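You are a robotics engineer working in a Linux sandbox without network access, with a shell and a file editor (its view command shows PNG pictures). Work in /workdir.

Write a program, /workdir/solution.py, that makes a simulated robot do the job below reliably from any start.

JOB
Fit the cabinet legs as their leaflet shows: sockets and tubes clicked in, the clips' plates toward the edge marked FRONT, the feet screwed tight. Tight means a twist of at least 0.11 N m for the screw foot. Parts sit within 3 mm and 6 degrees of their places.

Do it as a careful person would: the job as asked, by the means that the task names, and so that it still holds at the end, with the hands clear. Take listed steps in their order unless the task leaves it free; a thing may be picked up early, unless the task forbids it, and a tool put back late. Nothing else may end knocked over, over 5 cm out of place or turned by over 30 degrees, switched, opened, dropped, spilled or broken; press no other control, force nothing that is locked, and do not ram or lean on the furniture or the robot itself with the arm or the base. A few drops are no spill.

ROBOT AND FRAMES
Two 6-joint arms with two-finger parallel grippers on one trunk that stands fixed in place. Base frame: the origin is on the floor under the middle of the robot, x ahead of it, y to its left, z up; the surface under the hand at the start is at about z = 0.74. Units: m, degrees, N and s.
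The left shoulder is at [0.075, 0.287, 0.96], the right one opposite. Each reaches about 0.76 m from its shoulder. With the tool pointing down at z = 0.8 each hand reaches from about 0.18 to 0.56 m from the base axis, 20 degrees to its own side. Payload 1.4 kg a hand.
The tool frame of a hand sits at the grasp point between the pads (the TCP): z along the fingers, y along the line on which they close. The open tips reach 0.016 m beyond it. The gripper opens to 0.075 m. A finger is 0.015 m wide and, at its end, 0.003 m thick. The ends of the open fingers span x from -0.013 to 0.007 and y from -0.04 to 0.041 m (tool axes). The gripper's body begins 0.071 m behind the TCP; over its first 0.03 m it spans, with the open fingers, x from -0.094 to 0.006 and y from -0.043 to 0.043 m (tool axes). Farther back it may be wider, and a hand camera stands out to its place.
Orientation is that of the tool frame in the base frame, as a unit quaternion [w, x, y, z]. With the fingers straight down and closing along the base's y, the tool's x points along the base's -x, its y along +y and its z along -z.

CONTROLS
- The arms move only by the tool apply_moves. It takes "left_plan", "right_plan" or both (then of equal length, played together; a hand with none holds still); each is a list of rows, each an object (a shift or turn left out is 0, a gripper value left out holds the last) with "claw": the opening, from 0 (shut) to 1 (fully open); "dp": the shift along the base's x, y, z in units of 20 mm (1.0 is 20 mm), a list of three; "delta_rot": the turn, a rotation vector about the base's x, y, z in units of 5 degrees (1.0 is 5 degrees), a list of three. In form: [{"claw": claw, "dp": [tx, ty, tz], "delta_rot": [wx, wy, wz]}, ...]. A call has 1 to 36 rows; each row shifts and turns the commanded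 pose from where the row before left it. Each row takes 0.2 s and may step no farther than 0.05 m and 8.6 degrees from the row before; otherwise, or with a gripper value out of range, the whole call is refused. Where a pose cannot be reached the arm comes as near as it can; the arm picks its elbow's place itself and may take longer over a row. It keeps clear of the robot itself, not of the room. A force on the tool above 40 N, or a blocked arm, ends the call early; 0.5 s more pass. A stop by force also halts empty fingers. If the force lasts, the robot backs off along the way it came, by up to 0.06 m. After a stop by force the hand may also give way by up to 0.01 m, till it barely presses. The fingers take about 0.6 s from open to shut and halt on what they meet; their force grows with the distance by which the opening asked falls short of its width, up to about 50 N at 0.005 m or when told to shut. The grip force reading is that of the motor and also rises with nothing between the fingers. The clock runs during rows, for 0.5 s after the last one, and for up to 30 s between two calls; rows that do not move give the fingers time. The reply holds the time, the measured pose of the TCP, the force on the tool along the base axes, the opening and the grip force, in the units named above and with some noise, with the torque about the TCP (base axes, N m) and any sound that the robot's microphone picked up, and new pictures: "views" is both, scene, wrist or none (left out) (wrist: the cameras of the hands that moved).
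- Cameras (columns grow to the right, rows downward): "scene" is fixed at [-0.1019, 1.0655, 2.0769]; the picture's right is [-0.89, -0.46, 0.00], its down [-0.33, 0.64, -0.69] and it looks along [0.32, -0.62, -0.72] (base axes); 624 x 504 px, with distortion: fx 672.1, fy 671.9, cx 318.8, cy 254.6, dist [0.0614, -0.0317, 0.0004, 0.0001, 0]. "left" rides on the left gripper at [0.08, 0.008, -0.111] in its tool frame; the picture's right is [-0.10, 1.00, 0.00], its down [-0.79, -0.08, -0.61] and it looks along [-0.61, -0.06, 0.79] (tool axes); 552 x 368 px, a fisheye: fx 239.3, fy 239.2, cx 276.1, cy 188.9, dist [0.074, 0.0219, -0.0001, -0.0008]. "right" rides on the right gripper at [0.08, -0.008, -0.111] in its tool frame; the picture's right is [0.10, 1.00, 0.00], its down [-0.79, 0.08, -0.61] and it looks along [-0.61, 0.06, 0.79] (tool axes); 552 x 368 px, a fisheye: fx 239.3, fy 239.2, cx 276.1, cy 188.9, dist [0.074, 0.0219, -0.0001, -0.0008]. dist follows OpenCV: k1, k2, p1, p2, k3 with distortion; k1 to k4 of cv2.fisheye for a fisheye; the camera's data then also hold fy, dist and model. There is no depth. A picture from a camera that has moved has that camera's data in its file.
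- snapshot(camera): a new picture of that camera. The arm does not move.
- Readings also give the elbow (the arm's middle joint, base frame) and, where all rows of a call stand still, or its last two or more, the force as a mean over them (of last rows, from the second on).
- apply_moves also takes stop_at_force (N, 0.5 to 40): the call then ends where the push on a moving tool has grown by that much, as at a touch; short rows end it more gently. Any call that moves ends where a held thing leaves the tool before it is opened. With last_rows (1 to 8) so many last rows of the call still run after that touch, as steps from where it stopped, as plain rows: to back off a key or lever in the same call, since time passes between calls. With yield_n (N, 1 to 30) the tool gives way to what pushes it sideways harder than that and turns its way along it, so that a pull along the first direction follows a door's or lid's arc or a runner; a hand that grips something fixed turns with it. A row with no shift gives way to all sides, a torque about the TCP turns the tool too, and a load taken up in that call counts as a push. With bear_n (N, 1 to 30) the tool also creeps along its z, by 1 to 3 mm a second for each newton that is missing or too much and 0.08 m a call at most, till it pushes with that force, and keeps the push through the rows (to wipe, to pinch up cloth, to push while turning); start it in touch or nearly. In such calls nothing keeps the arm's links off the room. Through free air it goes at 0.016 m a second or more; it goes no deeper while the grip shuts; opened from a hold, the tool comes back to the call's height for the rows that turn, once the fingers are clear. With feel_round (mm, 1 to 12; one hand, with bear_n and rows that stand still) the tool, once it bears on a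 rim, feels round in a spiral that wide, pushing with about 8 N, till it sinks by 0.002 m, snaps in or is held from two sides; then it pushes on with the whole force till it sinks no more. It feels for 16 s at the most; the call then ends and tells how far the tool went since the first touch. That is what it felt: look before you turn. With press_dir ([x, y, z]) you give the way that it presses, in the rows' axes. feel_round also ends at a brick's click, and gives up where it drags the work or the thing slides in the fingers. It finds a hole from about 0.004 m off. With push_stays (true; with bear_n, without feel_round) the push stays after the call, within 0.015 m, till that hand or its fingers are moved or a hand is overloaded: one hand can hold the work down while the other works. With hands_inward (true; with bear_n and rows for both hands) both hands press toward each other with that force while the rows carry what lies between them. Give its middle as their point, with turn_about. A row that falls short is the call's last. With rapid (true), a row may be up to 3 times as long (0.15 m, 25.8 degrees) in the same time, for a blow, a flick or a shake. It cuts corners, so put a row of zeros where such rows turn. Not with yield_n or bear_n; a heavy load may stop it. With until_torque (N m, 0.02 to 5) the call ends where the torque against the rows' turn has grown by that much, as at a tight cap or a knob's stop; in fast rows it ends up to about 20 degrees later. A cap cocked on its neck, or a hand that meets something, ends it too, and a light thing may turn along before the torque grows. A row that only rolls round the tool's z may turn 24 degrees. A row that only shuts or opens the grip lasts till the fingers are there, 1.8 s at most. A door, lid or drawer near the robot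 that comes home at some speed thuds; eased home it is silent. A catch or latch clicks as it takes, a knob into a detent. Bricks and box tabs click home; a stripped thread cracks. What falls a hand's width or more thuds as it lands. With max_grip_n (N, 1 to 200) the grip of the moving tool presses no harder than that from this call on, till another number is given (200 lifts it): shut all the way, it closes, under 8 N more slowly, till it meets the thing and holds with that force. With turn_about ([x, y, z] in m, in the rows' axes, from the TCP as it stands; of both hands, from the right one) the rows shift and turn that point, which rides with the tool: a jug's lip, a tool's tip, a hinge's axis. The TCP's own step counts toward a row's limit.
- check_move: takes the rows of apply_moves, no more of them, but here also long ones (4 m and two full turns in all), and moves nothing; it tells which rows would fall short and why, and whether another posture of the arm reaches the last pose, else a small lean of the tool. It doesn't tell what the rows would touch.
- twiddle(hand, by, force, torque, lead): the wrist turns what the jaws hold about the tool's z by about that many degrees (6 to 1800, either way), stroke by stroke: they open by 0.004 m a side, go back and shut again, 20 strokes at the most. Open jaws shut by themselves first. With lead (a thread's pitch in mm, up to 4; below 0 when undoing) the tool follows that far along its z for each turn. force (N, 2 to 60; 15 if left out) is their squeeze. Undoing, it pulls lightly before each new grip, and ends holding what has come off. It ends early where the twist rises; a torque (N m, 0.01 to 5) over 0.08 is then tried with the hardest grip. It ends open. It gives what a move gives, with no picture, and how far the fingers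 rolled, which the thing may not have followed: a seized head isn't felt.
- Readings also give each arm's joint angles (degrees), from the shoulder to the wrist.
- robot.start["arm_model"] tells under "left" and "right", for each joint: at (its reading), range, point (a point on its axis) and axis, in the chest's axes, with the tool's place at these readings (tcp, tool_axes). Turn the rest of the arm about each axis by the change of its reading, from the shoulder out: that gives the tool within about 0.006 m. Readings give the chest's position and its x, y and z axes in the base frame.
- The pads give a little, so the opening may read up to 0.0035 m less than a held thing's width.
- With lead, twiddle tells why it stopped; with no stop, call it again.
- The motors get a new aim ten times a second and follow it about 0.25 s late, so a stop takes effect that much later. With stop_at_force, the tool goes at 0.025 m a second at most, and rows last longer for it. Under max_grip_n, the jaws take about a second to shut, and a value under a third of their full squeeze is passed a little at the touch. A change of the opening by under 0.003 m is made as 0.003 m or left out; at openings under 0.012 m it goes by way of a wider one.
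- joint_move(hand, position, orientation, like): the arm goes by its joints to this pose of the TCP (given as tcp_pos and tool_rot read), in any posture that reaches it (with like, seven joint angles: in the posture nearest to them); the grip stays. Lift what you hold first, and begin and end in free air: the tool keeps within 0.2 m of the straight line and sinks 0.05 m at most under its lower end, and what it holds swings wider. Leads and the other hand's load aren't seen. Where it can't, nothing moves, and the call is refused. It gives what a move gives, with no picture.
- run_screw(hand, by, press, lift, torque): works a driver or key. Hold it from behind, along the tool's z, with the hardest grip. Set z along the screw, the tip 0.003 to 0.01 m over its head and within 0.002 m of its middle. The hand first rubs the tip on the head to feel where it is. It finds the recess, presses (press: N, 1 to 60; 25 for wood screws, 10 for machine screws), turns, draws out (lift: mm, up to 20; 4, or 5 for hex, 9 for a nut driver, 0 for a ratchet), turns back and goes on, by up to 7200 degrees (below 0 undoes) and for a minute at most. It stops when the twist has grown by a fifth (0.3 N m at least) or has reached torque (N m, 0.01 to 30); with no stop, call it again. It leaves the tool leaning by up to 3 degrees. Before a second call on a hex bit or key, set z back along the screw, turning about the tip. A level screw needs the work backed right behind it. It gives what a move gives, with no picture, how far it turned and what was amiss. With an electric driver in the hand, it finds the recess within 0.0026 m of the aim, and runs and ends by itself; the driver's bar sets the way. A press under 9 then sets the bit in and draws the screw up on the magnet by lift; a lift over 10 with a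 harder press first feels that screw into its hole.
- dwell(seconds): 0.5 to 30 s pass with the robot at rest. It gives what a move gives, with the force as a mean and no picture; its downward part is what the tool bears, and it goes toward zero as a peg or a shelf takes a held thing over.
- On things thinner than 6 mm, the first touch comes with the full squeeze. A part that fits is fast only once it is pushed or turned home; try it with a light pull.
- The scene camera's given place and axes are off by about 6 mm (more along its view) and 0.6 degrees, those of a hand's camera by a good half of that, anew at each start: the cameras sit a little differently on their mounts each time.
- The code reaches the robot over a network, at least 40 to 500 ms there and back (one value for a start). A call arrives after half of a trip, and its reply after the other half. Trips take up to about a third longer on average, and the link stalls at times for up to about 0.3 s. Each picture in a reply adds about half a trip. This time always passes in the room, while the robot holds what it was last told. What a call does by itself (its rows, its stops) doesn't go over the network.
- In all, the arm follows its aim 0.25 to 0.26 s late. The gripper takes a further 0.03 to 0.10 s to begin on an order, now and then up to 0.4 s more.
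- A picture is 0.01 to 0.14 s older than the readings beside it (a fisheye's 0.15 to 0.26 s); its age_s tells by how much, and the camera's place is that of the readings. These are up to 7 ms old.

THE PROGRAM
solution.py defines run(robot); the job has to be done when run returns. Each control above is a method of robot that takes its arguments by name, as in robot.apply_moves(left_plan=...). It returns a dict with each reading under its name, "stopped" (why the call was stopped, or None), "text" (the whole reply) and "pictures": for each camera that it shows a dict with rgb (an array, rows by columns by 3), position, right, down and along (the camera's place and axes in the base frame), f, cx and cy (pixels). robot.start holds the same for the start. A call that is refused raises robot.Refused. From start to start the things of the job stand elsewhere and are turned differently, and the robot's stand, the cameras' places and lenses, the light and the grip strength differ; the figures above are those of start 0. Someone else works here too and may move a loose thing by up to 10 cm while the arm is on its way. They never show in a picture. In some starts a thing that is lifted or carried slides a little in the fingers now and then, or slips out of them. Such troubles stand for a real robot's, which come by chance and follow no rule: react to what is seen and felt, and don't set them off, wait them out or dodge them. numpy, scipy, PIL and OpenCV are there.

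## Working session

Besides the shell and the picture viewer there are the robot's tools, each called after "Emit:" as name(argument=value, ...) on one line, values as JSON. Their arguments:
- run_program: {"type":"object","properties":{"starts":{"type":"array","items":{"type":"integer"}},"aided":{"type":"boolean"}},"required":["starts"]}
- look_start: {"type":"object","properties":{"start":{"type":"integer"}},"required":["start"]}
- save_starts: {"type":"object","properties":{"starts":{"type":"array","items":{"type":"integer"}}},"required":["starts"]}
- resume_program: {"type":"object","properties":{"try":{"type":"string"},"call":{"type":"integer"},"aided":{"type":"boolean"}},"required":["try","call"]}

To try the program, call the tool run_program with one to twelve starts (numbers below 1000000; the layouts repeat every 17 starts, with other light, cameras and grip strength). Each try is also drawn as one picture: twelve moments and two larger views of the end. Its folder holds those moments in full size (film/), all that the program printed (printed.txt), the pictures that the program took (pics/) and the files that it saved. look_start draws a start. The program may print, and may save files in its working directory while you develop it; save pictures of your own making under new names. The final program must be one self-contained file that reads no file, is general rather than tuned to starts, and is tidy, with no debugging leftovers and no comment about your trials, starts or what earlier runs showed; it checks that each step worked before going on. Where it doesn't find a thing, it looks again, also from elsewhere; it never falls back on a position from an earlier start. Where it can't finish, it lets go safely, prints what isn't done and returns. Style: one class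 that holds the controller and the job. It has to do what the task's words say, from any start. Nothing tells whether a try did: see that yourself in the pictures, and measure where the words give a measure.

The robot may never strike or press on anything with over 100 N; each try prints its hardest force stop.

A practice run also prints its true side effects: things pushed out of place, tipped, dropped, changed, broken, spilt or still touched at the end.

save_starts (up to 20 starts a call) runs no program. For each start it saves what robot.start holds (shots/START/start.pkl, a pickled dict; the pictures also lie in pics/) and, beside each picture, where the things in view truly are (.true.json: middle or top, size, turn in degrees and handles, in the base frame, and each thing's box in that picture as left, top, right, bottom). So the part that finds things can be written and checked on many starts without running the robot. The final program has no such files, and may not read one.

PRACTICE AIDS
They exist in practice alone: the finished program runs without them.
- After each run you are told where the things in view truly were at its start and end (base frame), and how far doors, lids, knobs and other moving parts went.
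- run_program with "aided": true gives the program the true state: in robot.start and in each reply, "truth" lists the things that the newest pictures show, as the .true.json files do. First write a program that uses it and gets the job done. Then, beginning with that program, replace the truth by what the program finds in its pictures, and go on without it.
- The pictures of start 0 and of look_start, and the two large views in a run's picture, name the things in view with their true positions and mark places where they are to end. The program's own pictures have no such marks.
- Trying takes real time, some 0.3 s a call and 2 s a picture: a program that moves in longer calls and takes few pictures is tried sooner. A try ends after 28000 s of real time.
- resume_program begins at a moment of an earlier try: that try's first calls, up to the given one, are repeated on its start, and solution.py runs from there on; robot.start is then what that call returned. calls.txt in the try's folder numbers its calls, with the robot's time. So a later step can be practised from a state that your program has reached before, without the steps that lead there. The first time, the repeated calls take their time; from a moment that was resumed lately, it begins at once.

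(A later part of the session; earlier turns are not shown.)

```bash
cd /workdir; ls; wc -l src/*
```

```text
__pycache__
a.txt
b.txt
build.py
cal.pkl
cal1.py
cal2.py
cal3.py
cal4.py
cal5.py
cal6.py
col1.py
col2.py
col3.py
core0.py
core1.py
cv1.py
d1.py
d2.py
d3.py
d4.py
d5.py
d6.py
dev.py
dims.py
dims2.py
drv_drop.py
drv_full.py
drv_hook.py
ed.py
fake.py
full.py
grip1.py
hist.py
holes.py
k1.py
kin.py
lib.py
lint.py
mis.py
mon.log
mon.sh
mont.py
moved.py
p1.py
p2.py
p3.py
p4.py
p5.py
p6.py
p7.py
pat.py
pics
prep_sets.py
rep.py
runs
rv.py
seg.py
selfc.py
sets
shots
sol_035.py
solution.py
src
src_028
src_033
src_034
src_035
st1.py
st10.py
st11.py
st12.py
st13.py
st14.py
st15.py
st16.py
st17.py
st18.py
st19.py
st2.py
st20.py
st21.py
st3.py
st4.py
st5.py
st6.py
st7.py
st8.py
st9.py
start0
sup.py
t1.py
tab.py
      0 src/__pycache__
    286 src/c1_motion.py
    218 src/c2_sight.py
    360 src/c3_find.py
    160 src/c4_plan.py
    588 src/c5_handle.py
     23 src/colour.py
    250 src/geo.py
    202 src/model.py
    103 src/shape.py
   2190 total
```

```bash
cd /workdir; cat src/c1_motion.py
```

```text
from src.model import *


class LegFitter:
    """The controller and the job."""

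    def __init__(self, robot):
        self.robot = robot
        self.reply = robot.start
        self.random = np.random.default_rng(0)
        self.heard = ""

        # The arms.
        self.errors = {hand: ERROR_MEAN.copy() for hand in HANDS}
        self.play = {hand: np.zeros(6) for hand in HANDS}  # at which end of its play each joint lies
        self.aim = {hand: self.reading(hand) for hand in HANDS}  # the commanded pose
        self.joints = {hand: backward(hand, self.aim[hand]) for hand in HANDS}
        self.lead = {hand: np.zeros(6) for hand in HANDS}  # how far the aim runs ahead of each joint
        self.width = {hand: OPEN for hand in HANDS}  # of the part that the fingers were last opened for
        self.held = {hand: None for hand in HANDS}

        # The cameras.
        self.mounts = {hand: [] for hand in HANDS}
        self.lens = {}
        self.white = {}
        self.views = []

        # The work.
        self.table = None  # its outline
        self.panel = None  # its pose
        self.loose = []  # the things that lie about
        self.fitted = {}  # by kind and leg, the poses of parts in the panel's frame
        self.leaning = {}  # likewise, how far they lean
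        self.fast = set()  # likewise, those that have clicked in or are screwed tight
        self.unsure = set()  # legs that want another look
        self.suspects = []  # what may be missing parts, the likeliest first
        self.doubtful = None  # a place that wants another look
        self.mishaps = {hand: [] for hand in HANDS}  # poses of the tool that have failed

        self.set_heights(np.where(MAP[..., 0] > 0.56, 1.05, 0.85))
        for hand in HANDS:
            self.look(hand, robot.start["pictures"][hand])

    # ------------------------------------------------------------ talking to the robot

    def call(self, name, **arguments):
        reply = getattr(self.robot, name)(**arguments)
        self.called(name, reply)  # DBG
        if "left_tcp_pos" in reply:
            self.reply = reply
            self.heard += " ".join(line for line in reply["text"].splitlines() if line.startswith("heard"))
            for hand in HANDS:
                q = backward(hand, self.reading(hand))
                if np.isfinite(q).all():
                    moved = (q - self.joints[hand]) / np.maximum(-ERROR_MEAN[6:12], 1e-3)
                    self.play[hand], self.joints[hand] = np.clip(self.play[hand] + moved, -1, 1), q
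        return reply

    def reading(self, hand):
        w, x, y, z = self.reply[hand + "_tool_rot"]
        return frame(self.reply[hand + "_tcp_pos"], Rotation.from_quat([x, y, z, w]).as_matrix())

    def tool(self, hand):
        """Where the tool truly is."""
        return true_tool(hand, self.joints[hand], self.play[hand], self.errors[hand])

    def gap(self, hand):
        return self.reply[hand + "_finger_gap"]

    def command_for(self, hand, tools, rounds=3):
        """What to command so that the tool truly gets to these poses."""
        commands = tools
        for _ in range(rounds):
            q = backward(hand, commands)
            step = inverse(true_tool(hand, q, self.play[hand], self.errors[hand])) @ tools
            commands = commands @ np.where(np.isfinite(step), step, np.eye(4))
        return commands

    def move(self, hand, plan, **options):
        """Plays rows; tells why they were stopped, if they were."""
        stopped = self.call("apply_moves", **{hand + "_plan": plan}, **options)["stopped"]
        if stopped:
            self.show(hand, "STOP")  # DBG
            self.aim[hand] = self.reading(hand)
        return stopped

    def follow(self, hand, commands, **options):
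        """Plays commanded poses; tells why they were stopped, if they were."""
        last, rows = self.aim[hand], []
        for command in commands:
            step = untwist(inverse(last) @ command)
            count = int(max(np.linalg.norm(step[:3]) / 0.045, np.linalg.norm(step[3:]) / (8.3 * DEG))) + 1
            rows += list(blend(last, command, np.arange(1, count + 1) / count))
            last = command
        for first in range(0, len(rows), 36):
            poses = [self.aim[hand]] + rows[first:first + 36]
            stopped = self.move(hand, [{"dp": ((b[:3, 3] - a[:3, 3]) / 0.02).tolist(),
                                        "delta_rot": (rotvec(b[:3, :3] @ a[:3, :3].T) / (5 * DEG)).tolist()}
                                       for a, b in zip(poses, poses[1:])], **options)
            if stopped:
                return stopped
            self.aim[hand] = poses[-1]
        return None

    def steer(self, hand, tools, push=0.0, **options):
        """Leads the tool through poses. The commands run ahead by the joints' friction, and bend the soft joints
        just so far that the tool, if it is held at these poses, pushes straight down with so many newtons."""
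        q = backward(hand, self.command_for(hand, tools))
        if not np.isfinite(q).all():
            return "out of reach"
        leads = [np.clip((backward(hand, self.aim[hand]) - self.joints[hand]) / DRAG, -1, 1)]
        for step in np.diff(q, axis=0, prepend=self.joints[hand][None]):
            leads.append(np.clip(np.nan_to_num(leads[-1]) + 8 * step / DRAG, -1, 1))
        links = link_frames(hand, q)
        levers = np.stack([(links[j][:, :3, :3] @ JOINT_AXES[j]
                            * np.cross(UP, links[6][:, :3, 3] - links[j][:, :3, 3])).sum(-1) for j in range(6)], -1)
        self.lead[hand] = DRAG * leads[-1]
        commands = list(forward(hand, q + DRAG * leads[1:] + push * levers / STIFFNESS))
        return self.follow(hand, commands + commands[-1:] * 2, **options)

    def glide(self, hand, goal, push=0.0, step=0.012):
        """A straight move of the tool."""
        start = self.tool(hand)
        way = untwist(inverse(start) @ goal)
        count = int(max(np.linalg.norm(way[:3]) / step, np.linalg.norm(way[3:]) / (5 * DEG))) + 1
        return self.steer(hand, blend(start, goal, np.arange(1, count + 1) / count), push)

    def trim(self, hand):
        """In free air, brings the aim as it is reckoned here into line with where the arm has come to rest."""
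        aim, rest = self.aim[hand], forward(hand, self.joints[hand] + self.lead[hand])
        self.aim[hand] = blend(aim, rest, 0.3 if np.linalg.norm(aim[:3, 3] - rest[:3, 3]) < 0.004 else 1.0)

    def settle(self, hand, goal, within=0.0005):
        """A straight move through free air, corrected till the tool rests at the goal."""
        self.glide(hand, goal)
        for _ in range(6):
            miss = np.linalg.norm((goal[:3, 3] - self.tool(hand)[:3, 3]) * [1, 1, 0.5])
            if not within < miss < 0.008:
                return
            self.trim(hand)
            self.glide(hand, goal)

    def grip(self, hand, force):
        self.move(hand, [{"claw": 0.0}], max_grip_n=force)

    def open(self, hand, width=OPEN):
        """Opens the fingers to go round a part of this width."""
        self.held[hand], self.width[hand] = None, width
        for _ in range(3):
            if not self.move(hand, [{"claw": min((width + SLACK) / OPEN, 1.0)}]):
                break

    # ------------------------------------------------------------ keeping clear

    def set_heights(self, heights):
        """Takes the heights of all that is not part of the job, and works out the distances from it."""
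        levels = MAP_CORNER[2] + CELL * np.arange(70)
        self.heights = heights  # DBG
        self.field = CELL * (ndimage.distance_transform_edt(levels > heights[..., None]) - 0.5).astype(np.float32)

    def assembly(self, panel):
        """Kind and pose of the panel and of the parts that are fitted to it."""
        return [SimpleNamespace(kind="panel", pose=panel)] + [
            SimpleNamespace(kind=kind, pose=panel @ seat) for (kind, _), seat in self.fitted.items()]

    def things(self, but=None):
        """Everything of known shape that is not in a hand."""
        if self.panel is None:
            return []
        return self.assembly(self.panel) + [thing for thing in self.loose if thing is not but]

    def room(self, points, things):
        """How far points are from the table, the things and all else on it."""
        cells = np.moveaxis((points - MAP_CORNER) / CELL, -1, 0)
        room = np.minimum(ndimage.map_coordinates(self.field, cells, order=1, mode="nearest"), points[..., 2] - TABLE)
        for thing in things:
            local = apply(inverse(thing.pose), points)
            near = (local ** 2).sum(-1) < (np.linalg.norm(SURFACES[thing.kind], axis=1).max() + 0.07) ** 2
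            if near.any():
                room[near] = np.minimum(room[near], distance(SOLIDS[thing.kind], local[near]))
        return room

    def middle(self):
        """The middle of the work, sideways."""
        return -0.18 if self.panel is None else self.panel[1, 3]

    def bounds(self, hand):
        """Where an arm must not go: to the other arm, and into the room beside the work."""
        y, far = 1000 * self.middle(), 2000
        if hand == "left":
            return [box((-far, far), (-far, -310), (0, far)), box((150, far), (y + 580, far), (0, far))]
        return [box((-far, far), (y + 300, far), (0, far)), box((150, far), (-far, y - 680), (0, far))]

    def reach(self, hand, tools):
        """How far the joints stay from their ends at these poses."""
        reach = joint_margin(backward(hand, tools))
        near = reach > -12 * DEG
        reach[near] = joint_margin(backward(hand, self.command_for(hand, tools[near], 1)))
        return reach

    def clearance(self, hand, tools, gap, things=None, load=None):
        """The least room round the arm, and round its load, at each of these poses."""
        things = self.things() if things is None else things
        points, radii = hand_spheres(tools, gap)
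        if load is not None:
            points = np.concatenate([points, apply(tools @ load.grasp, SURFACES[load.kind])], 1)
            radii = np.pad(radii, (0, points.shape[1] - len(radii)))
        links = link_frames(hand, np.nan_to_num(backward(hand, tools)))
        shoulder, elbow, wrist = (links[j][:, None, :3, 3] for j in (1, 2, 3))
        upper = elbow - shoulder
        along = np.clip(((points - shoulder) * upper).sum(-1) / LINKS[2, 2] ** 2, 0, 1)[..., None]
        own = np.minimum(np.linalg.norm(points - shoulder - along * upper, axis=-1) - 0.039,
                         distance(ROBOT_STAND, points))
        forearm = elbow + np.linspace(0, 1, 5)[:, None] * (wrist - elbow)
        points, radii = np.concatenate([points, forearm], 1), np.append(radii, [0.045] * 5)
        room = np.minimum(self.room(points, things), distance(self.bounds(hand), points))
        room[:, :-5] = np.minimum(room[:, :-5], own)
        return (room - radii).min(1)

    def route(self, hand, goal):
        """Joint angles along a clear way to the goal, or None."""
        ends = np.array([backward(hand, self.aim[hand]), backward(hand, self.command_for(hand, goal))])
        if not np.isfinite(ends).all():
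            return None

        def room(q):
            return self.clearance(hand, true_tool(hand, q, 0, self.errors[hand]), self.gap(hand), load=self.held[hand])

        def between(a, b):
            count = int(np.abs((b - a) * [1, 1, 1, 0.6, 0.6, 0.3]).max() / (2 * DEG)) + 2
            return a + np.linspace(0, 1, count)[:, None] * (b - a)

        def clear(i, j):
            q = between(nodes[i], nodes[j])
            gone = np.linalg.norm(forward(hand, q)[:, None, :3, 3] - forward(hand, ends)[:, :3, 3], axis=-1)
            return (room(q) > np.minimum(0.016, (at_ends - 0.002 + 0.2 * gone).min(1))).all()

        at_ends, nodes = room(ends), ends
        if clear(0, 1):
            return [between(*ends)]
        for spread, inward in ((0.3, 0.0), (1.0, 0.2), (0.5, 0.5), (2.0, 0.3)):
            share = np.clip(self.random.uniform(-0.5, 1.5, (90, 1)), 0, 1)
            tools = forward(hand, ends[0] + share * (ends[1] - ends[0]))
            tools[:, :2, 3] += self.random.uniform(0, inward, (90, 1)) * (ARM_BASE[hand] - tools[:, :3, 3])[:, :2]
            tools[:, :3, 3] += self.random.normal(0, 0.03 * spread, (90, 3))
            tools[:, 2, 3] += self.random.uniform(0, 0.13, 90)
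            extra = backward(hand, tools @ twist(self.random.normal(0, 0.2 * spread, (90, 6)) * [0, 0, 0, 1, 1, 2]))
            extra = extra[joint_margin(extra) > 3 * DEG]
            nodes = np.vstack([ends, extra[room(extra) > 0.022][:30]])
            cost, checked = np.linalg.norm((nodes[:, None] - nodes) * [1, 1, 1, 0.5, 0.5, 0.3], axis=-1) + 0.1, set()
            for _ in range(50):
                lengths, before = shortest_path(cost, indices=1, return_predecessors=True)
                if np.isinf(lengths[0]):
                    break
                way = [0]
                while way[-1] != 1:
                    way.append(before[way[-1]])
                for i, j in zip(way, way[1:]):
                    if (i, j) not in checked and not clear(i, j):
                        cost[i, j] = cost[j, i] = np.inf
                        break
                    checked.add((i, j))
                else:
                    return [between(nodes[i], nodes[j]) for i, j in zip(way, way[1:])]
        return None

    def travel(self, hand, goal):
        """Takes the tool to the goal by a clear way, with the other arm out of it; tells whether it got there."""
        self.park(HANDS[hand == "left"])
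        return self.swing(hand, goal)

    def swing(self, hand, goal):
        stretches = self.route(hand, goal)
        if stretches is None:
            self.log("no route", hand, goal[:3, 3])  # DBG
            return False
        q = np.vstack([q[::-2][::-1] for q in stretches])
        if self.steer(hand, true_tool(hand, q, self.play[hand], self.errors[hand])):
            return False
        self.trim(hand)
        return True

    def park(self, hand):
        y = np.clip(self.middle() + 0.43, 0.29, 0.42) if hand == "left" else -0.45
        goal = tool_pose([0.25, y, 1.0], np.arctan2(y - ARM_BASE[hand][1], 0.19), 0.1)
        return np.linalg.norm(self.tool(hand)[:3, 3] - goal[:3, 3]) < 0.03 or self.swing(hand, goal)
```

```bash
cd /workdir; sed -n 1,300p src/c5_handle.py
```

```text
from src.colour import *


class LegFitter:

    # ------------------------------------------------------------ handling parts

    def holding(self, hand):
        return abs(self.gap(hand) - self.width[hand] + 0.001) < 0.0035 and self.reply[hand + "_gripper_force"] > 3

    def between_pads(self, kind, grasp):
        """The frame at the pads' touch on a held part: y the way they close, z along the part."""
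        axis = unit(grasp[:3, 2] * [1, 0, 1])
        touch = apply(grasp, (PARTS[kind].beyond * UP - grasp[:3, 3]) @ axis * UP) * [1, 0, 1]
        return frame(touch, np.c_[np.cross([0, 1, 0], axis), [0, 1, 0], axis])

    def take(self, hand, thing):
        """Shuts the fingers on a part, which centres it between them; tells whether they hold it."""
        self.grip(hand, PARTS[thing.kind].grip)
        grasp = inverse(self.tool(hand)) @ thing.pose
        pads = self.between_pads(thing.kind, grasp)
        height = (pads - grasp)[:3, 3] @ pads[:3, 2]
        grasp = frame(pads[:3, 3], aligning(grasp[:3, 2], pads[:3, 2]) @ grasp[:3, :3]) @ shift(z=-height)
        if self.holding(hand):
            self.held[hand] = SimpleNamespace(kind=thing.kind, grasp=grasp)
        return self.held[hand] is not None

    def let_go(self, hand, kind):
        self.open(hand, self.width[hand])
        self.rise(hand, 0.07 if kind == "clip" else RISE)

    def carried(self, hand, view):
        return SimpleNamespace(kind=self.held[hand].kind, pose=view.tool @ self.held[hand].grasp)

    def measure_load(self, hand, view, pegs=False, either=False):
        """Measures how a part sits in the fingers, where it may have slid or swung; tells whether it is seen there."""
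        load, part = self.held[hand], self.carried(hand, view)
        spread = [0.0015, 0.001, 0.0015, 0.008, 0.04, 0.06 * (load.kind == "clip")]
        pads, expected = view.tool @ self.between_pads(load.kind, load.grasp), part.pose
        support = self.match(part, [view], spread, pads, either)
        for slip in SLIPS if support < 0.5 else ():
            trial = SimpleNamespace(kind=load.kind, pose=pads @ slip @ inverse(pads) @ expected)
            fit = self.match(trial, [view], spread, pads, either)
            if fit > max(support + 0.05, 0.55):
                part, support = trial, fit
                self.log("SLIPPED", round(fit, 2), untwist(slip).round(3))  # DBG
        self.log("load", round(support, 2), self.change(view.tool @ load.grasp, part.pose))  # DBG
        if support > 0.35:
            if load.kind == "socket" and pegs:
                before = part.pose  # DBG
                self.find_pegs(part, [view], self.things(), 0.12)
                self.log("pegs %.2f %.1f" % (self.peg_scores.max(), heading(inverse(before) @ part.pose) / DEG))  # DBG
            load.grasp = inverse(view.tool) @ part.pose
        self.keep(view, [part], pegs=True)  # DBG
        return support > 0.35

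    def still_held(self, hand):
        """Tells whether the hand has its part; if that has slipped out, the hand draws back."""
        if self.held[hand] and not self.holding(hand):
            self.show(hand, "LOST")  # DBG
            self.doubtful = self.tool(hand)[:3, 3] * [1, 1, 0] + TABLE * UP
            self.held[hand] = None
            self.rise(hand)
            self.open(hand)
        return self.held[hand] is not None

    def glances(self, hand):
        """Yields a picture and, if that will not do, another when the arm has had time to come to rest."""
        yield self.look(hand)
        self.call("dwell", seconds=1.5)
        self.log("SECOND LOOK")  # DBG
        yield self.look(hand)

    def lower(self, hand, goal):
        """Brings the open fingers down round a part; tells whether they got there."""
        self.settle(hand, shift(z=0.025) @ goal, 0.0012)
        self.glide(hand, goal, step=0.007)
        self.log("lowered", ((self.tool(hand) - goal)[:3, 3] * 1e3).round(1))  # DBG
        return np.linalg.norm(self.tool(hand)[:3, 3] - goal[:3, 3]) < 0.0045

    def rise(self, hand, height=RISE):
        if not self.glide(hand, shift(z=height) @ self.tool(hand)):
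            self.trim(hand)

    def pick(self, plan):
        """Picks up a loose part and measures it in the fingers; tells whether the hand has it."""
        hand, thing = plan.hand, plan.thing
        self.open(hand, plan.width)
        if not self.travel(hand, shift(z=RISE) @ thing.pose @ plan.grasp):
            return False
        turning = 0.1 * (thing.kind == "clip" or abs(thing.pose[2, 2]) < 0.95)
        screened = self.screened(hand, thing.pose @ plan.grasp)
        for view in self.glances(hand):
            before = thing.pose  # DBG
            support = self.match(thing, [view], [0.003, 0.003, 0.0007, 0.005, 0.005, turning])
            self.log("pick", hand, thing.kind, thing.pose[:3, 3], round(support, 2), self.change(before, thing.pose), "screened" * int(screened))  # DBG
            self.keep(view, [thing])  # DBG
            if support > 0.35 or screened:
                self.notice(view)
                break
        else:
            self.forget(thing)
        if self.doubtful is not None:
            return False
        if not (self.lower(hand, thing.pose @ plan.grasp) and self.take(hand, thing)):
            self.show(hand, "PICK FAILED")  # DBG
            self.let_go(hand, thing.kind)
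            self.forget(thing)
            return False
        self.loose = [other for other in self.loose if other is not thing]
        self.rise(hand)
        if self.still_held(hand) and not any(self.measure_load(hand, view, pegs=True) or screened
                                             for view in self.glances(hand)):
            self.show(hand, "UNSEEN LOAD")  # DBG
            self.glide(hand, shift(z=0.002) @ thing.pose @ plan.grasp, step=0.004)
            self.let_go(hand, thing.kind)
            self.forget(thing)
        return self.held[hand] is not None

    def nudge(self, thing):
        """Pushes a part that cannot be grasped where it lies aside with the shut fingers."""
        stroke = self.plan_nudge(thing)
        self.log("NUDGE", thing.kind, thing.pose[:3, 3], stroke and (stroke[0], stroke[1][:3, 3], stroke[2][:3, 3]))  # DBG
        if stroke is None:
            return
        hand, start, end = stroke
        self.grip(hand, 15)
        if self.travel(hand, shift(z=RISE) @ start):
            if self.lower(hand, start):
                self.glide(hand, end, step=0.004)
                self.glide(hand, frame(0.006 * unit((start - end)[:3, 3])) @ self.tool(hand))
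            self.rise(hand)
            self.forget(thing)

    def carry(self, hand, pose):
        """Takes the held part to a pose; tells whether it got there."""
        arrived = self.travel(hand, pose @ inverse(self.held[hand].grasp))
        return self.still_held(hand) and arrived

    def put_down(self, hand, pose):
        """Sets the held part down in this pose; tells whether it stands there."""
        kind = self.held[hand].kind
        if not self.carry(hand, shift(z=0.02) @ pose):
            return False
        self.measure_load(hand, self.look(hand))
        goal = pose @ inverse(self.held[hand].grasp)
        self.settle(hand, shift(z=0.005) @ goal, 0.0012)
        self.glide(hand, shift(z=-0.002) @ goal, step=0.003)
        self.state(hand, pose, "put")  # DBG
        if not self.still_held(hand):
            return False
        self.loose.append(SimpleNamespace(kind=kind, pose=pose))
        self.let_go(hand, kind)
        return True

    def unload(self, hand):
        """Puts down what a hand still holds: at a free place if there is a way to one, else on what is under it."""
        if self.still_held(hand):
            stations = self.stations(self.held[hand].kind, 200)
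            for _, pose in self.best_stations(hand, stations, np.zeros(len(stations)))[:12]:
                if self.held[hand] and self.put_down(hand, pose):
                    return
        if self.still_held(hand):
            kind, depth = self.held[hand].kind, self.tool(hand)[2, 3] - TABLE
            self.follow(hand, [shift(z=-depth) @ self.aim[hand]], stop_at_force=15)
            self.doubtful = self.tool(hand)[:3, 3] * [1, 1, 0] + TABLE * UP
            self.let_go(hand, kind)

    # ------------------------------------------------------------ fitting parts

    def sight_leg(self, hand, leg, others=(), shaded=False):
        """Measures the held part, if any, and follows the panel, at one leg in particular.
        Gives the picture and the panel's pose as seen there, or None."""
        for view in self.glances(hand):
            if self.held[hand] and not self.measure_load(hand, view, either=shaded):
                continue
            hiding = list(others) + ([self.carried(hand, view)] if self.held[hand] else [])
            panel = self.track_panel([view], hiding)
            if panel is not None:
                move, _ = self.fit(self.assembly(panel), [view], [0.0007, 0.0007, 0.0004, 0.002, 0.002, 0.002],
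                                   panel @ shift(*LEGS[leg]), self.loose + hiding, 3, 0.06)
                self.keep(view, self.assembly(move @ panel), others=hiding, at=apply(self.panel, [*LEGS[leg], 0.03]), half=75, k=2)  # DBG
                return SimpleNamespace(view=view, panel=move @ panel)
        self.log("PANEL UNSEEN")  # DBG
        self.keep(view, self.assembly(self.panel), half=150, k=1)  # DBG
        self.doubtful = self.panel[:3, 3]
        return None

    def misfit(self, hand, leg):
        """Looks how high the held part is over its seat, how far off its axis, how it leans and is turned, and how
        far aside it is if it stands on the rim."""
        seen = self.still_held(hand) and self.sight_leg(hand, leg, shaded=self.held[hand].kind == "socket")
        if not seen:
            return None
        part = self.carried(hand, seen.view)
        miss, sight = (part.pose - seen.panel @ self.seat(part.kind, leg))[:3, 3], (part.pose - seen.view.pose)[:3, 3]
        aside = miss + sight * (PARTS[part.kind].entry - miss[2]) / sight[2]
        self.log("   MISFIT", part.kind, (miss * 1e3).round(1), (aside[:2] * 1e3).round(1), "%.1f" % (wrap(heading(inverse(seen.panel) @ part.pose), np.pi / 2) / DEG), "lean %.1f" % (angle_between(part.pose[:3, 2], seen.panel[:3, 2]) / DEG))  # DBG
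        return SimpleNamespace(height=miss[2], off=np.linalg.norm(miss[:2]), aside=aside[:2], panel=seen.panel,
                               lean=angle_between(part.pose[:3, 2], seen.panel[:3, 2]),
                               righting=seen.panel[:3, :3] @ part.pose[:3, :3].T)

    def offer(self, hand, leg, spin):
        """Sets the held part into the mouth of its place; gives how it then sits, or None."""
        load, self.heard = self.held[hand], ""
        seat = self.seat(load.kind, leg) @ spin
        over = shift(z=PARTS[load.kind].entry + 0.015) @ self.panel @ seat
        seen = self.carry(hand, over) and self.sight_leg(hand, leg)
        grasps = spin @ inverse(load.grasp[None])
        if not seen or np.isinf(self.fitting_strain(hand, load.kind, leg, grasps, self.things())):
            return None
        return self.hook(hand, leg, seen.panel) if load.kind == "clip" else self.tap(hand, leg, seen.panel @ seat)

    def tap(self, hand, leg, seat):
        """Lowers a part at the likeliest spots and turns one after another, till it sinks into its place."""
        load = self.held[hand]
        entry, pegged = PARTS[load.kind].entry, load.kind == "socket"
        spots, drift = 0.0005 * np.moveaxis(np.mgrid[-9:10, -9:10, -2:3], 0, -1), np.zeros(2)
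        likeliest = -0.001 * pegged * unit(self.tool(hand)[:3, 0] * [1, 1, 0])
        chances = np.exp(-0.5 * (((spots - likeliest) / [0.0012, 0.0012, 0.0005 * pegged + 1e-5]) ** 2).sum(-1))
        for attempt in range(14):
            *aside, twisted = spots.reshape(-1, 3)[ndimage.gaussian_filter(chances, (2, 2, 0.7)).argmax()]
            start = shift(*aside - drift, entry + 0.003) @ seat @ turn(z=twisted / PEG_CIRCLE) @ inverse(load.grasp)
            self.settle(hand, start)
            self.state(hand, seat, "start %.1f %.1f %.1f" % (1e3 * aside[0], 1e3 * aside[1], twisted / PEG_CIRCLE / DEG))  # DBG
            self.glide(hand, shift(z=-0.011) @ start, step=0.002)
            self.state(hand, seat, "offered")  # DBG
            if "snap" in self.heard:
                return SimpleNamespace(height=0.0)
            miss = self.misfit(hand, leg)
            if miss and miss.height < entry - min(entry / 4, 0.003) and miss.off < 0.004:
                return miss
            self.rise(hand, 0.012)
            if miss is None or miss.off > 0.008:
                return None
            drift += np.clip(miss.aside - aside, -0.003, 0.003) * max(1 / (attempt + 1.5), 0.3)
            chances *= 1 - 0.9 * np.exp(-(((spots - [*miss.aside, twisted]) / 0.001) ** 2).sum(-1) ** 2)
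        return None

    def hook(self, hand, leg, panel):
        """Tilts a clip, lets the low side of its ring down beside the tube, draws it against the tube and swings
        the rest of the ring down over the rim; if that fails, from another side."""
        load, part = self.held[hand], PARTS["clip"]
        sides, tried = turn(z=np.arange(8) * np.pi / 4)[:, None], np.zeros(8)
        for _ in range(6):
            seat = panel @ self.seat("clip", leg)
            tools = seat @ shift(z=part.entry) @ sides @ HOOKING @ inverse(sides) @ inverse(load.grasp)
            cost = tried + self.strain(hand, tools[:, 1], part.width, self.things(), 0.015)
            if np.isinf(cost.min()):
                return None
            side = cost.argmin()
            self.settle(hand, tools[side, 0], 0.001)
            for tool in tools[side, 1:]:
                self.state(hand, seat, "hook %d" % side)  # DBG
                self.glide(hand, tool, step=0.002)
            self.state(hand, seat, "offered")  # DBG
            miss = self.misfit(hand, leg)
            if miss and miss.height + BORE * np.sin(miss.lean) < part.entry - 0.002 and miss.off < 0.003:
                return miss
            self.rise(hand, 0.015)
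            if miss is None:
                return None
            panel, tried[side] = miss.panel, tried[side] + 2
        return None

    def press(self, hand, goal, forces):
        """Pushes the tool toward a pose harder and harder, till something clicks; gives the last force as it reads."""
        for force in forces:
            if "snap" in self.heard or self.glide(hand, goal, force, step=0.004):
                break
            self.state(hand, goal @ (self.held[hand].grasp if self.held[hand] else np.eye(4)), "push %d" % force)  # DBG
        return self.reply[hand + "_force"][2]

    def push_home(self, hand, leg, miss, most):
        """Slides the held part down bit by bit and pushes it home with at most so many newtons.
        Gives how far it then is over its seat."""
        kind = self.held[hand].kind
        axis = frame((self.tool(hand) @ self.held[hand].grasp)[:3, 3])
        righting = miss.righting if kind == "clip" else np.eye(3)
        goal = axis @ frame(-miss.height * UP, righting) @ inverse(axis) @ self.tool(hand)
        height, forces = miss.height, [force for force in PUSHES if force <= most]
        while height > 0.011 and forces and forces[0] <= 24:
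            stopped = self.glide(hand, shift(z=height - 0.008) @ goal, forces[0], step=0.004)
            self.state(hand, axis @ shift(z=-miss.height), "slide %d" % forces[0])  # DBG
            before, height = height, (self.tool(hand) - goal)[2, 3]
            forces = [] if stopped else forces[int(before - height < 0.003):]
        force = self.press(hand, goal, [] if height > 0.011 else forces if kind in CLICKING else forces[:3])
        self.glide(hand, shift(z=0.003) @ self.tool(hand))
        if "snap" not in self.heard:
            miss = self.misfit(hand, leg)
            height = miss.height if miss else min(height, PARTS[kind].stays) if kind in CLICKING else height
        if "snap" in self.heard or (most == PUSHES[-1] and force > 27 and height < HOME):
            self.fast.add((kind, leg))
            return 0.0
        return height

    def release(self, hand, leg, height):
        """Lets the held part go in its place and looks how it sits; one that is not far enough in is lifted off."""
        if not self.still_held(hand):
            return
```

```bash
cd /workdir; sed -n 301,600p src/c5_handle.py
```

```text
        kind = self.held[hand].kind
        if height > PARTS[kind].stays:
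            self.rise(hand, PARTS[kind].entry + 0.012 - height)
            self.still_held(hand)
        else:
            self.fitted[kind, leg] = shift(z=height) @ self.seat(kind, leg)
            self.let_go(hand, kind)
            self.inspect(hand, kind, leg)

    def inspect(self, hand, kind, leg):
        """Looks how a fitted part sits; gives its pose as seen, or None."""
        seat = self.fitted.pop((kind, leg))
        seen = self.sight_leg(hand, leg, [SimpleNamespace(kind=kind, pose=self.panel @ seat)])
        if seen and self.measure_fitted(kind, leg, seat, seen.panel, [seen.view]) > 0.35:
            return seen.panel @ self.fitted[kind, leg]
        self.fitted[kind, leg] = seat
        self.unsure.add(leg)
        return None

    def measure_fitted(self, kind, leg, seat, panel, views):
        """Records how a part sits that should be at this seat; tells how well the pictures show it."""
        part, loose = SimpleNamespace(kind=kind, pose=panel @ seat), float(kind == "clip")
        support = self.match(part, views, [0.0005, 0.0005, 0.004] + [0.005 + 0.03 * loose] * 2 + [0.1 * loose])
        self.log("INSPECT" if len(views) == 1 else "REVIEW", kind, leg, round(support, 2), self.change(panel @ self.seat(kind, leg), part.pose))  # DBG
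        self.keep(views[0], [part], others=self.assembly(panel)) if views else None  # DBG
        pose = inverse(panel) @ part.pose if support > 0.35 else seat
        self.fitted[kind, leg] = shift(*LEGS[leg], pose[2, 3]) @ turn(z=heading(pose) * loose)
        self.leaning[kind, leg] = angle_between(pose[:3, 2], UP)
        if self.height(kind, leg) > 0.003:
            self.fast.discard((kind, leg))
        return support

    def install(self, hand, leg, spin):
        """Sets the held part into its place and, but for a foot, pushes it home. A socket, which is held aslant
        to show its pegs, gets only a moderate push in this grasp."""
        kind, grasp = self.held[hand].kind, self.held[hand].grasp
        self.fast.discard((kind, leg))
        miss = self.offer(hand, leg, spin)
        if miss and kind == "foot":
            self.release(hand, leg, miss.height)
        elif miss:
            self.release(hand, leg, self.push_home(hand, leg, miss, 18 if kind == "socket" else PUSHES[-1]))
        if self.held[hand]:
            self.mishaps[hand].append(self.panel @ self.seat(kind, leg) @ spin @ inverse(grasp))

    def reach_for(self, hand, kind, leg, grasp):
        """Brings the open fingers round a part that is in its place; gives the part's pose, or None.
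        Should it have to be done again, another grasp is preferred."""
        goal = self.panel @ self.fitted[kind, leg] @ grasp
        self.mishaps[hand].append(goal)
        self.open(hand, PARTS[kind].width)
        if not self.travel(hand, shift(z=0.07 if kind == "clip" else RISE) @ goal):
            return None
        pose = self.inspect(hand, kind, leg)
        if pose is None or self.lower(hand, pose @ grasp):
            return pose
        self.let_go(hand, kind)
        return None

    def reseat(self, kind, leg):
        """Grips a part that is in its place but not home, from as straight above as may be, and pushes it again."""
        seat, grasps = self.fitted.pop((kind, leg)), GRASPS[kind].tools[GRASPS[kind].costs == 0]
        costs = np.array([self.fitting_strain(hand, kind, leg, grasps, self.things(), UPRIGHT) for hand in HANDS])
        side, best = np.unravel_index(costs.argmin(), costs.shape)
        hand, self.fitted[kind, leg] = HANDS[side], seat
        pose = self.reach_for(hand, kind, leg, grasps[best]) if np.isfinite(costs.min()) else None
        self.log("RESEAT", kind, leg, hand, pose is not None, "%.1f %.0f" % (costs.min(), np.arctan2(-grasps[best][2, 0], -grasps[best][2, 2]) / DEG))  # DBG
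        if pose is None:
            return
        self.heard = ""
        if not self.take(hand, SimpleNamespace(kind=kind, pose=pose)):
            self.let_go(hand, kind)
            self.unsure.add(leg)
            return
        del self.fitted[kind, leg]
        miss = self.misfit(hand, leg)
        self.release(hand, leg, self.push_home(hand, leg, miss, PUSHES[-1]) if miss else 0.002)
        self.unload(hand)

    def stroke(self, hand, tools, heights, grip, push):
        """Grips a foot and turns it through the tool's poses, near its seat step by step till it resists.
        Gives the last step and whether it resisted; the fingers open before anything can turn it back."""
        self.settle(hand, tools[1], 0.0015)
        free, step, resistance = self.reply[hand + "_torque"][2], 1, 0.0
        self.grip(hand, grip)
        ahead = tools[2:][heights[2:] > 0.0012]
        if len(ahead) and self.holding(hand):
            self.steer(hand, ahead, push, until_torque=0.3)
            step = np.argmin(np.linalg.norm(tools[:, :3, 1] - self.tool(hand)[:3, 1], axis=1))
        seen = []  # DBG
        while step + 1 < len(tools) and resistance < 0.35 and self.holding(hand):
            step += 1
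            if self.steer(hand, tools[step][None], push):
                break
            resistance = max(resistance + self.reply[hand + "_torque"][2] - free - 0.1, 0)
            seen.append(self.reply[hand + "_torque"][2])  # DBG
        self.log("   TURN h %.1f" % (heights[0] * 1e3), step * 8, "free", free, self.reply[hand + "_torque"][2], seen, self.reply[hand + "_force"], resistance >= 0.35 or None)  # DBG
        self.open(hand, PARTS["foot"].width)
        return step, resistance >= 0.35

    def screw(self, leg):
        """Turns a foot stroke by stroke, till it is down and resists two grips running."""
        hand, grasps = self.longest_stroke(leg)
        foot = hand and self.reach_for(hand, "foot", leg, grasps[0])
        if foot is None:
            return
        angles = STROKE_STEP * np.maximum(np.arange(len(grasps)) - 1, 0)
        self.log("stroke", hand, round(angles[-1] / DEG), round(np.arctan2(-grasps[0, 2, 0], -grasps[0, 2, 2]) / DEG))  # DBG
        resisted, seated = False, 0.0
        for count in range(6 + int(11 * np.pi / angles[-1])):
            height = self.height("foot", leg)
            drops = np.minimum(PITCH * angles / (2 * np.pi), max(height, 0))
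            push = min(4 + 2 * count, 12) if height > THREAD - 0.0015 else 2
            step, resists = self.stroke(hand, shift(z=-drops) @ foot @ grasps, height - drops,
                                        min(15 + 1.5 * max(seated - 3, 0), 30), push)
            self.fitted["foot", leg] = self.fitted["foot", leg] @ shift(z=-drops[step])
            if self.steer(hand, shift(z=-drops[step]) @ foot @ grasps[step::-1]):
                break
            self.trim(hand)
            foot = self.inspect(hand, "foot", leg)
            if foot is None:
                break
            down = self.height("foot", leg) < 0.002
            if down and resists and resisted and angles[step] < 50 * DEG:
                self.fast.add(("foot", leg))
                break
            resisted, seated = resists, seated + down * angles[step]
        else:
            self.log("STALLED", leg)  # DBG
            self.unsure.add(leg)
            self.heard = ""
            self.grip(hand, PARTS["foot"].grip)
            self.press(hand, self.tool(hand), PUSHES[:-1] if self.holding(hand) else ())
            self.glide(hand, shift(z=0.003) @ self.tool(hand))
        self.let_go(hand, "foot")

    # ------------------------------------------------------------ the job

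    def height(self, kind, leg):
        """How far a fitted part was last seen over its seat."""
        return self.fitted[kind, leg][2, 3] - PARTS[kind].seat

    def done(self, kind, leg):
        if (kind, leg) not in self.fitted:
            return False
        if kind != "clip":
            return (kind, leg) in self.fast
        turned = np.hypot(heading(self.fitted[kind, leg]), self.leaning.get((kind, leg), 0.0))
        return self.height(kind, leg) < 0.002 and turned < 3.5 * DEG

    def undone(self, kind):
        """The legs that still want work on a part, the farthest first."""
        legs = [leg for leg in range(COUNTS[kind]) if not self.done(kind, leg)]
        return sorted(legs, key=lambda leg: -apply(self.panel, [*LEGS[leg], 0])[0])

    def bring(self, kind, leg):
        """Picks up a part, and fits it or puts it where it can be grasped better; tells whether there was a way."""
        plan = self.plan(kind, leg, 45) or self.plan(kind, leg, 150)
        self.log("plan", kind, leg, plan and "%s %.1f %.0f" % (plan.hand, plan.cost, np.arctan2(-plan.grasp[2, 0], -plan.grasp[2, 2]) / DEG))  # DBG
        if plan is None:
            return False
        hand = plan.hand
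        if not self.pick(plan):
            self.mishaps[hand].append(plan.thing.pose @ plan.grasp)
            return True
        stations = self.best_stations(hand, plan.stations, plan.onward)
        for _ in range(2):
            cost, spin = self.best_fitting(hand, leg) if self.held[hand] else (np.inf, None)
            if cost < (stations[0][0] if stations else np.inf):
                self.install(hand, leg, spin)
            if self.held[hand] and self.doubtful is not None:
                self.search()
                stations = []
        for _, pose in stations[:8]:
            if self.held[hand]:
                self.put_down(hand, pose)
        self.unload(hand)
        return True

    def fit_all(self, kind):
        """Works on the parts of one kind till all are home; tells whether they are."""
        setbacks, self.mishaps = 0, {hand: [] for hand in HANDS}
        for _ in range(15 * COUNTS[kind]):
            if self.doubtful is not None:
                self.search()
            if self.unsure:
                self.review(sorted(self.unsure))
                continue
            legs = self.undone(kind)
            if not legs or setbacks > 9 or self.reply["time_s"] > TIME_LIMIT:
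                break
            leg = legs[setbacks % len(legs)]
            self.mark(kind, leg)  # DBG
            if (kind, leg) in self.fitted:
                if kind == "foot":
                    self.screw(leg)
                else:
                    self.reseat(kind, leg)
                setbacks += not self.done(kind, leg)
            elif not self.bring(kind, leg):
                setbacks += 1
                cramped = [thing for thing in self.loose
                           if thing.kind == kind and self.picking_strain(thing, thing.pose) > 3 / setbacks]
                if cramped:
                    self.nudge(cramped[setbacks % len(cramped)])
                elif self.missing(kind):
                    places = [thing.pose for thing in self.suspects if thing.kind == kind] + [self.panel]
                    self.doubtful = places[(self.random.geometric(0.6) - 1) % len(places)][:3, 3]
        return not self.undone(kind)

    def prepare(self):
        """Finds the panel, calibrates both arms against it, and finds the parts and what else is on the table."""
        if not self.find_panel():
            return False
        for hand in HANDS:
            if not self.calibrate(hand):
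                return False
            self.survey(hand)
        for hand in HANDS * 2:
            if self.face_front():
                break
            ends = np.vstack([apply(side, LABEL) for side in (self.panel, self.panel @ turn(z=np.pi))])
            list(self.look_around(hand, ends, 3))
        else:
            return False
        self.balance_colours()
        votes, weight = self.votes(self.views)
        self.map_table(votes, weight)
        self.find_things(self.views, votes)
        self.map_heights(votes, weight)
        self.views = []
        self.log("found", {kind: self.missing(kind) for kind in COUNTS}, [round(float(t.support), 2) for t in self.loose])  # DBG
        if any(map(self.missing, ORDER)):
            self.doubtful = self.panel[:3, 3]
        return True

    def review(self, legs):
        """Looks at legs from both sides and measures their parts anew; gives up those that are not there."""
        self.unsure = set()
        points = apply(self.panel, np.c_[LEGS[legs], [0.04] * len(legs)])
        views = [view for hand in HANDS for view in self.look_around(hand, points, 4)]
        panel = self.track_panel(views)
        if panel is None:
            self.doubtful = self.panel[:3, 3]
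            return
        for leg in legs:
            topmost = True
            for kind in [kind for kind in ORDER[::-1] if (kind, leg) in self.fitted]:
                seat = self.fitted.pop((kind, leg))
                best = self.best_views(views, SimpleNamespace(kind=kind, pose=panel @ seat), 5)
                topmost &= self.measure_fitted(kind, leg, seat, panel, best) < 0.25 and len(best) > 2
                if topmost:
                    del self.fitted[kind, leg]
                    self.fast.discard((kind, leg))
                    self.doubtful = apply(panel, seat[:3, 3])

    def leave(self):
        """Lets go of all, takes the hands clear and says what is not done."""
        for hand in HANDS:
            self.unload(hand)
            if self.gap(hand) < 0.04:
                self.open(hand)
            if not self.park(hand):
                self.rise(hand, 0.06)
                self.park(hand)
        self.log("END", {kind: self.undone(kind) for kind in ORDER})  # DBG
        left = [f"{kind} of the {LEG_NAMES[leg]} leg" for kind in ORDER for leg in range(COUNTS[kind])
                if not self.done(kind, leg)]
        print("Not done: " + ", ".join(left) if left else "All four legs are fitted and tight.")

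    def fit_kit(self):
        """Fits the kinds of part in the leaflet's order, each only when those before it are home."""
        return all(self.fit_all(kind) for kind in ORDER)

    def run(self):
        try:
            if not self.prepare():
                print("The panel or its front edge was not found.")
            elif self.fit_kit():
                self.review([0, 1, 2, 3])
                self.fit_kit()
        except (self.robot.Refused, ValueError) as error:
            print("Could not go on:", error)
        self.leave()


def run(robot):
    LegFitter(robot).run()
```

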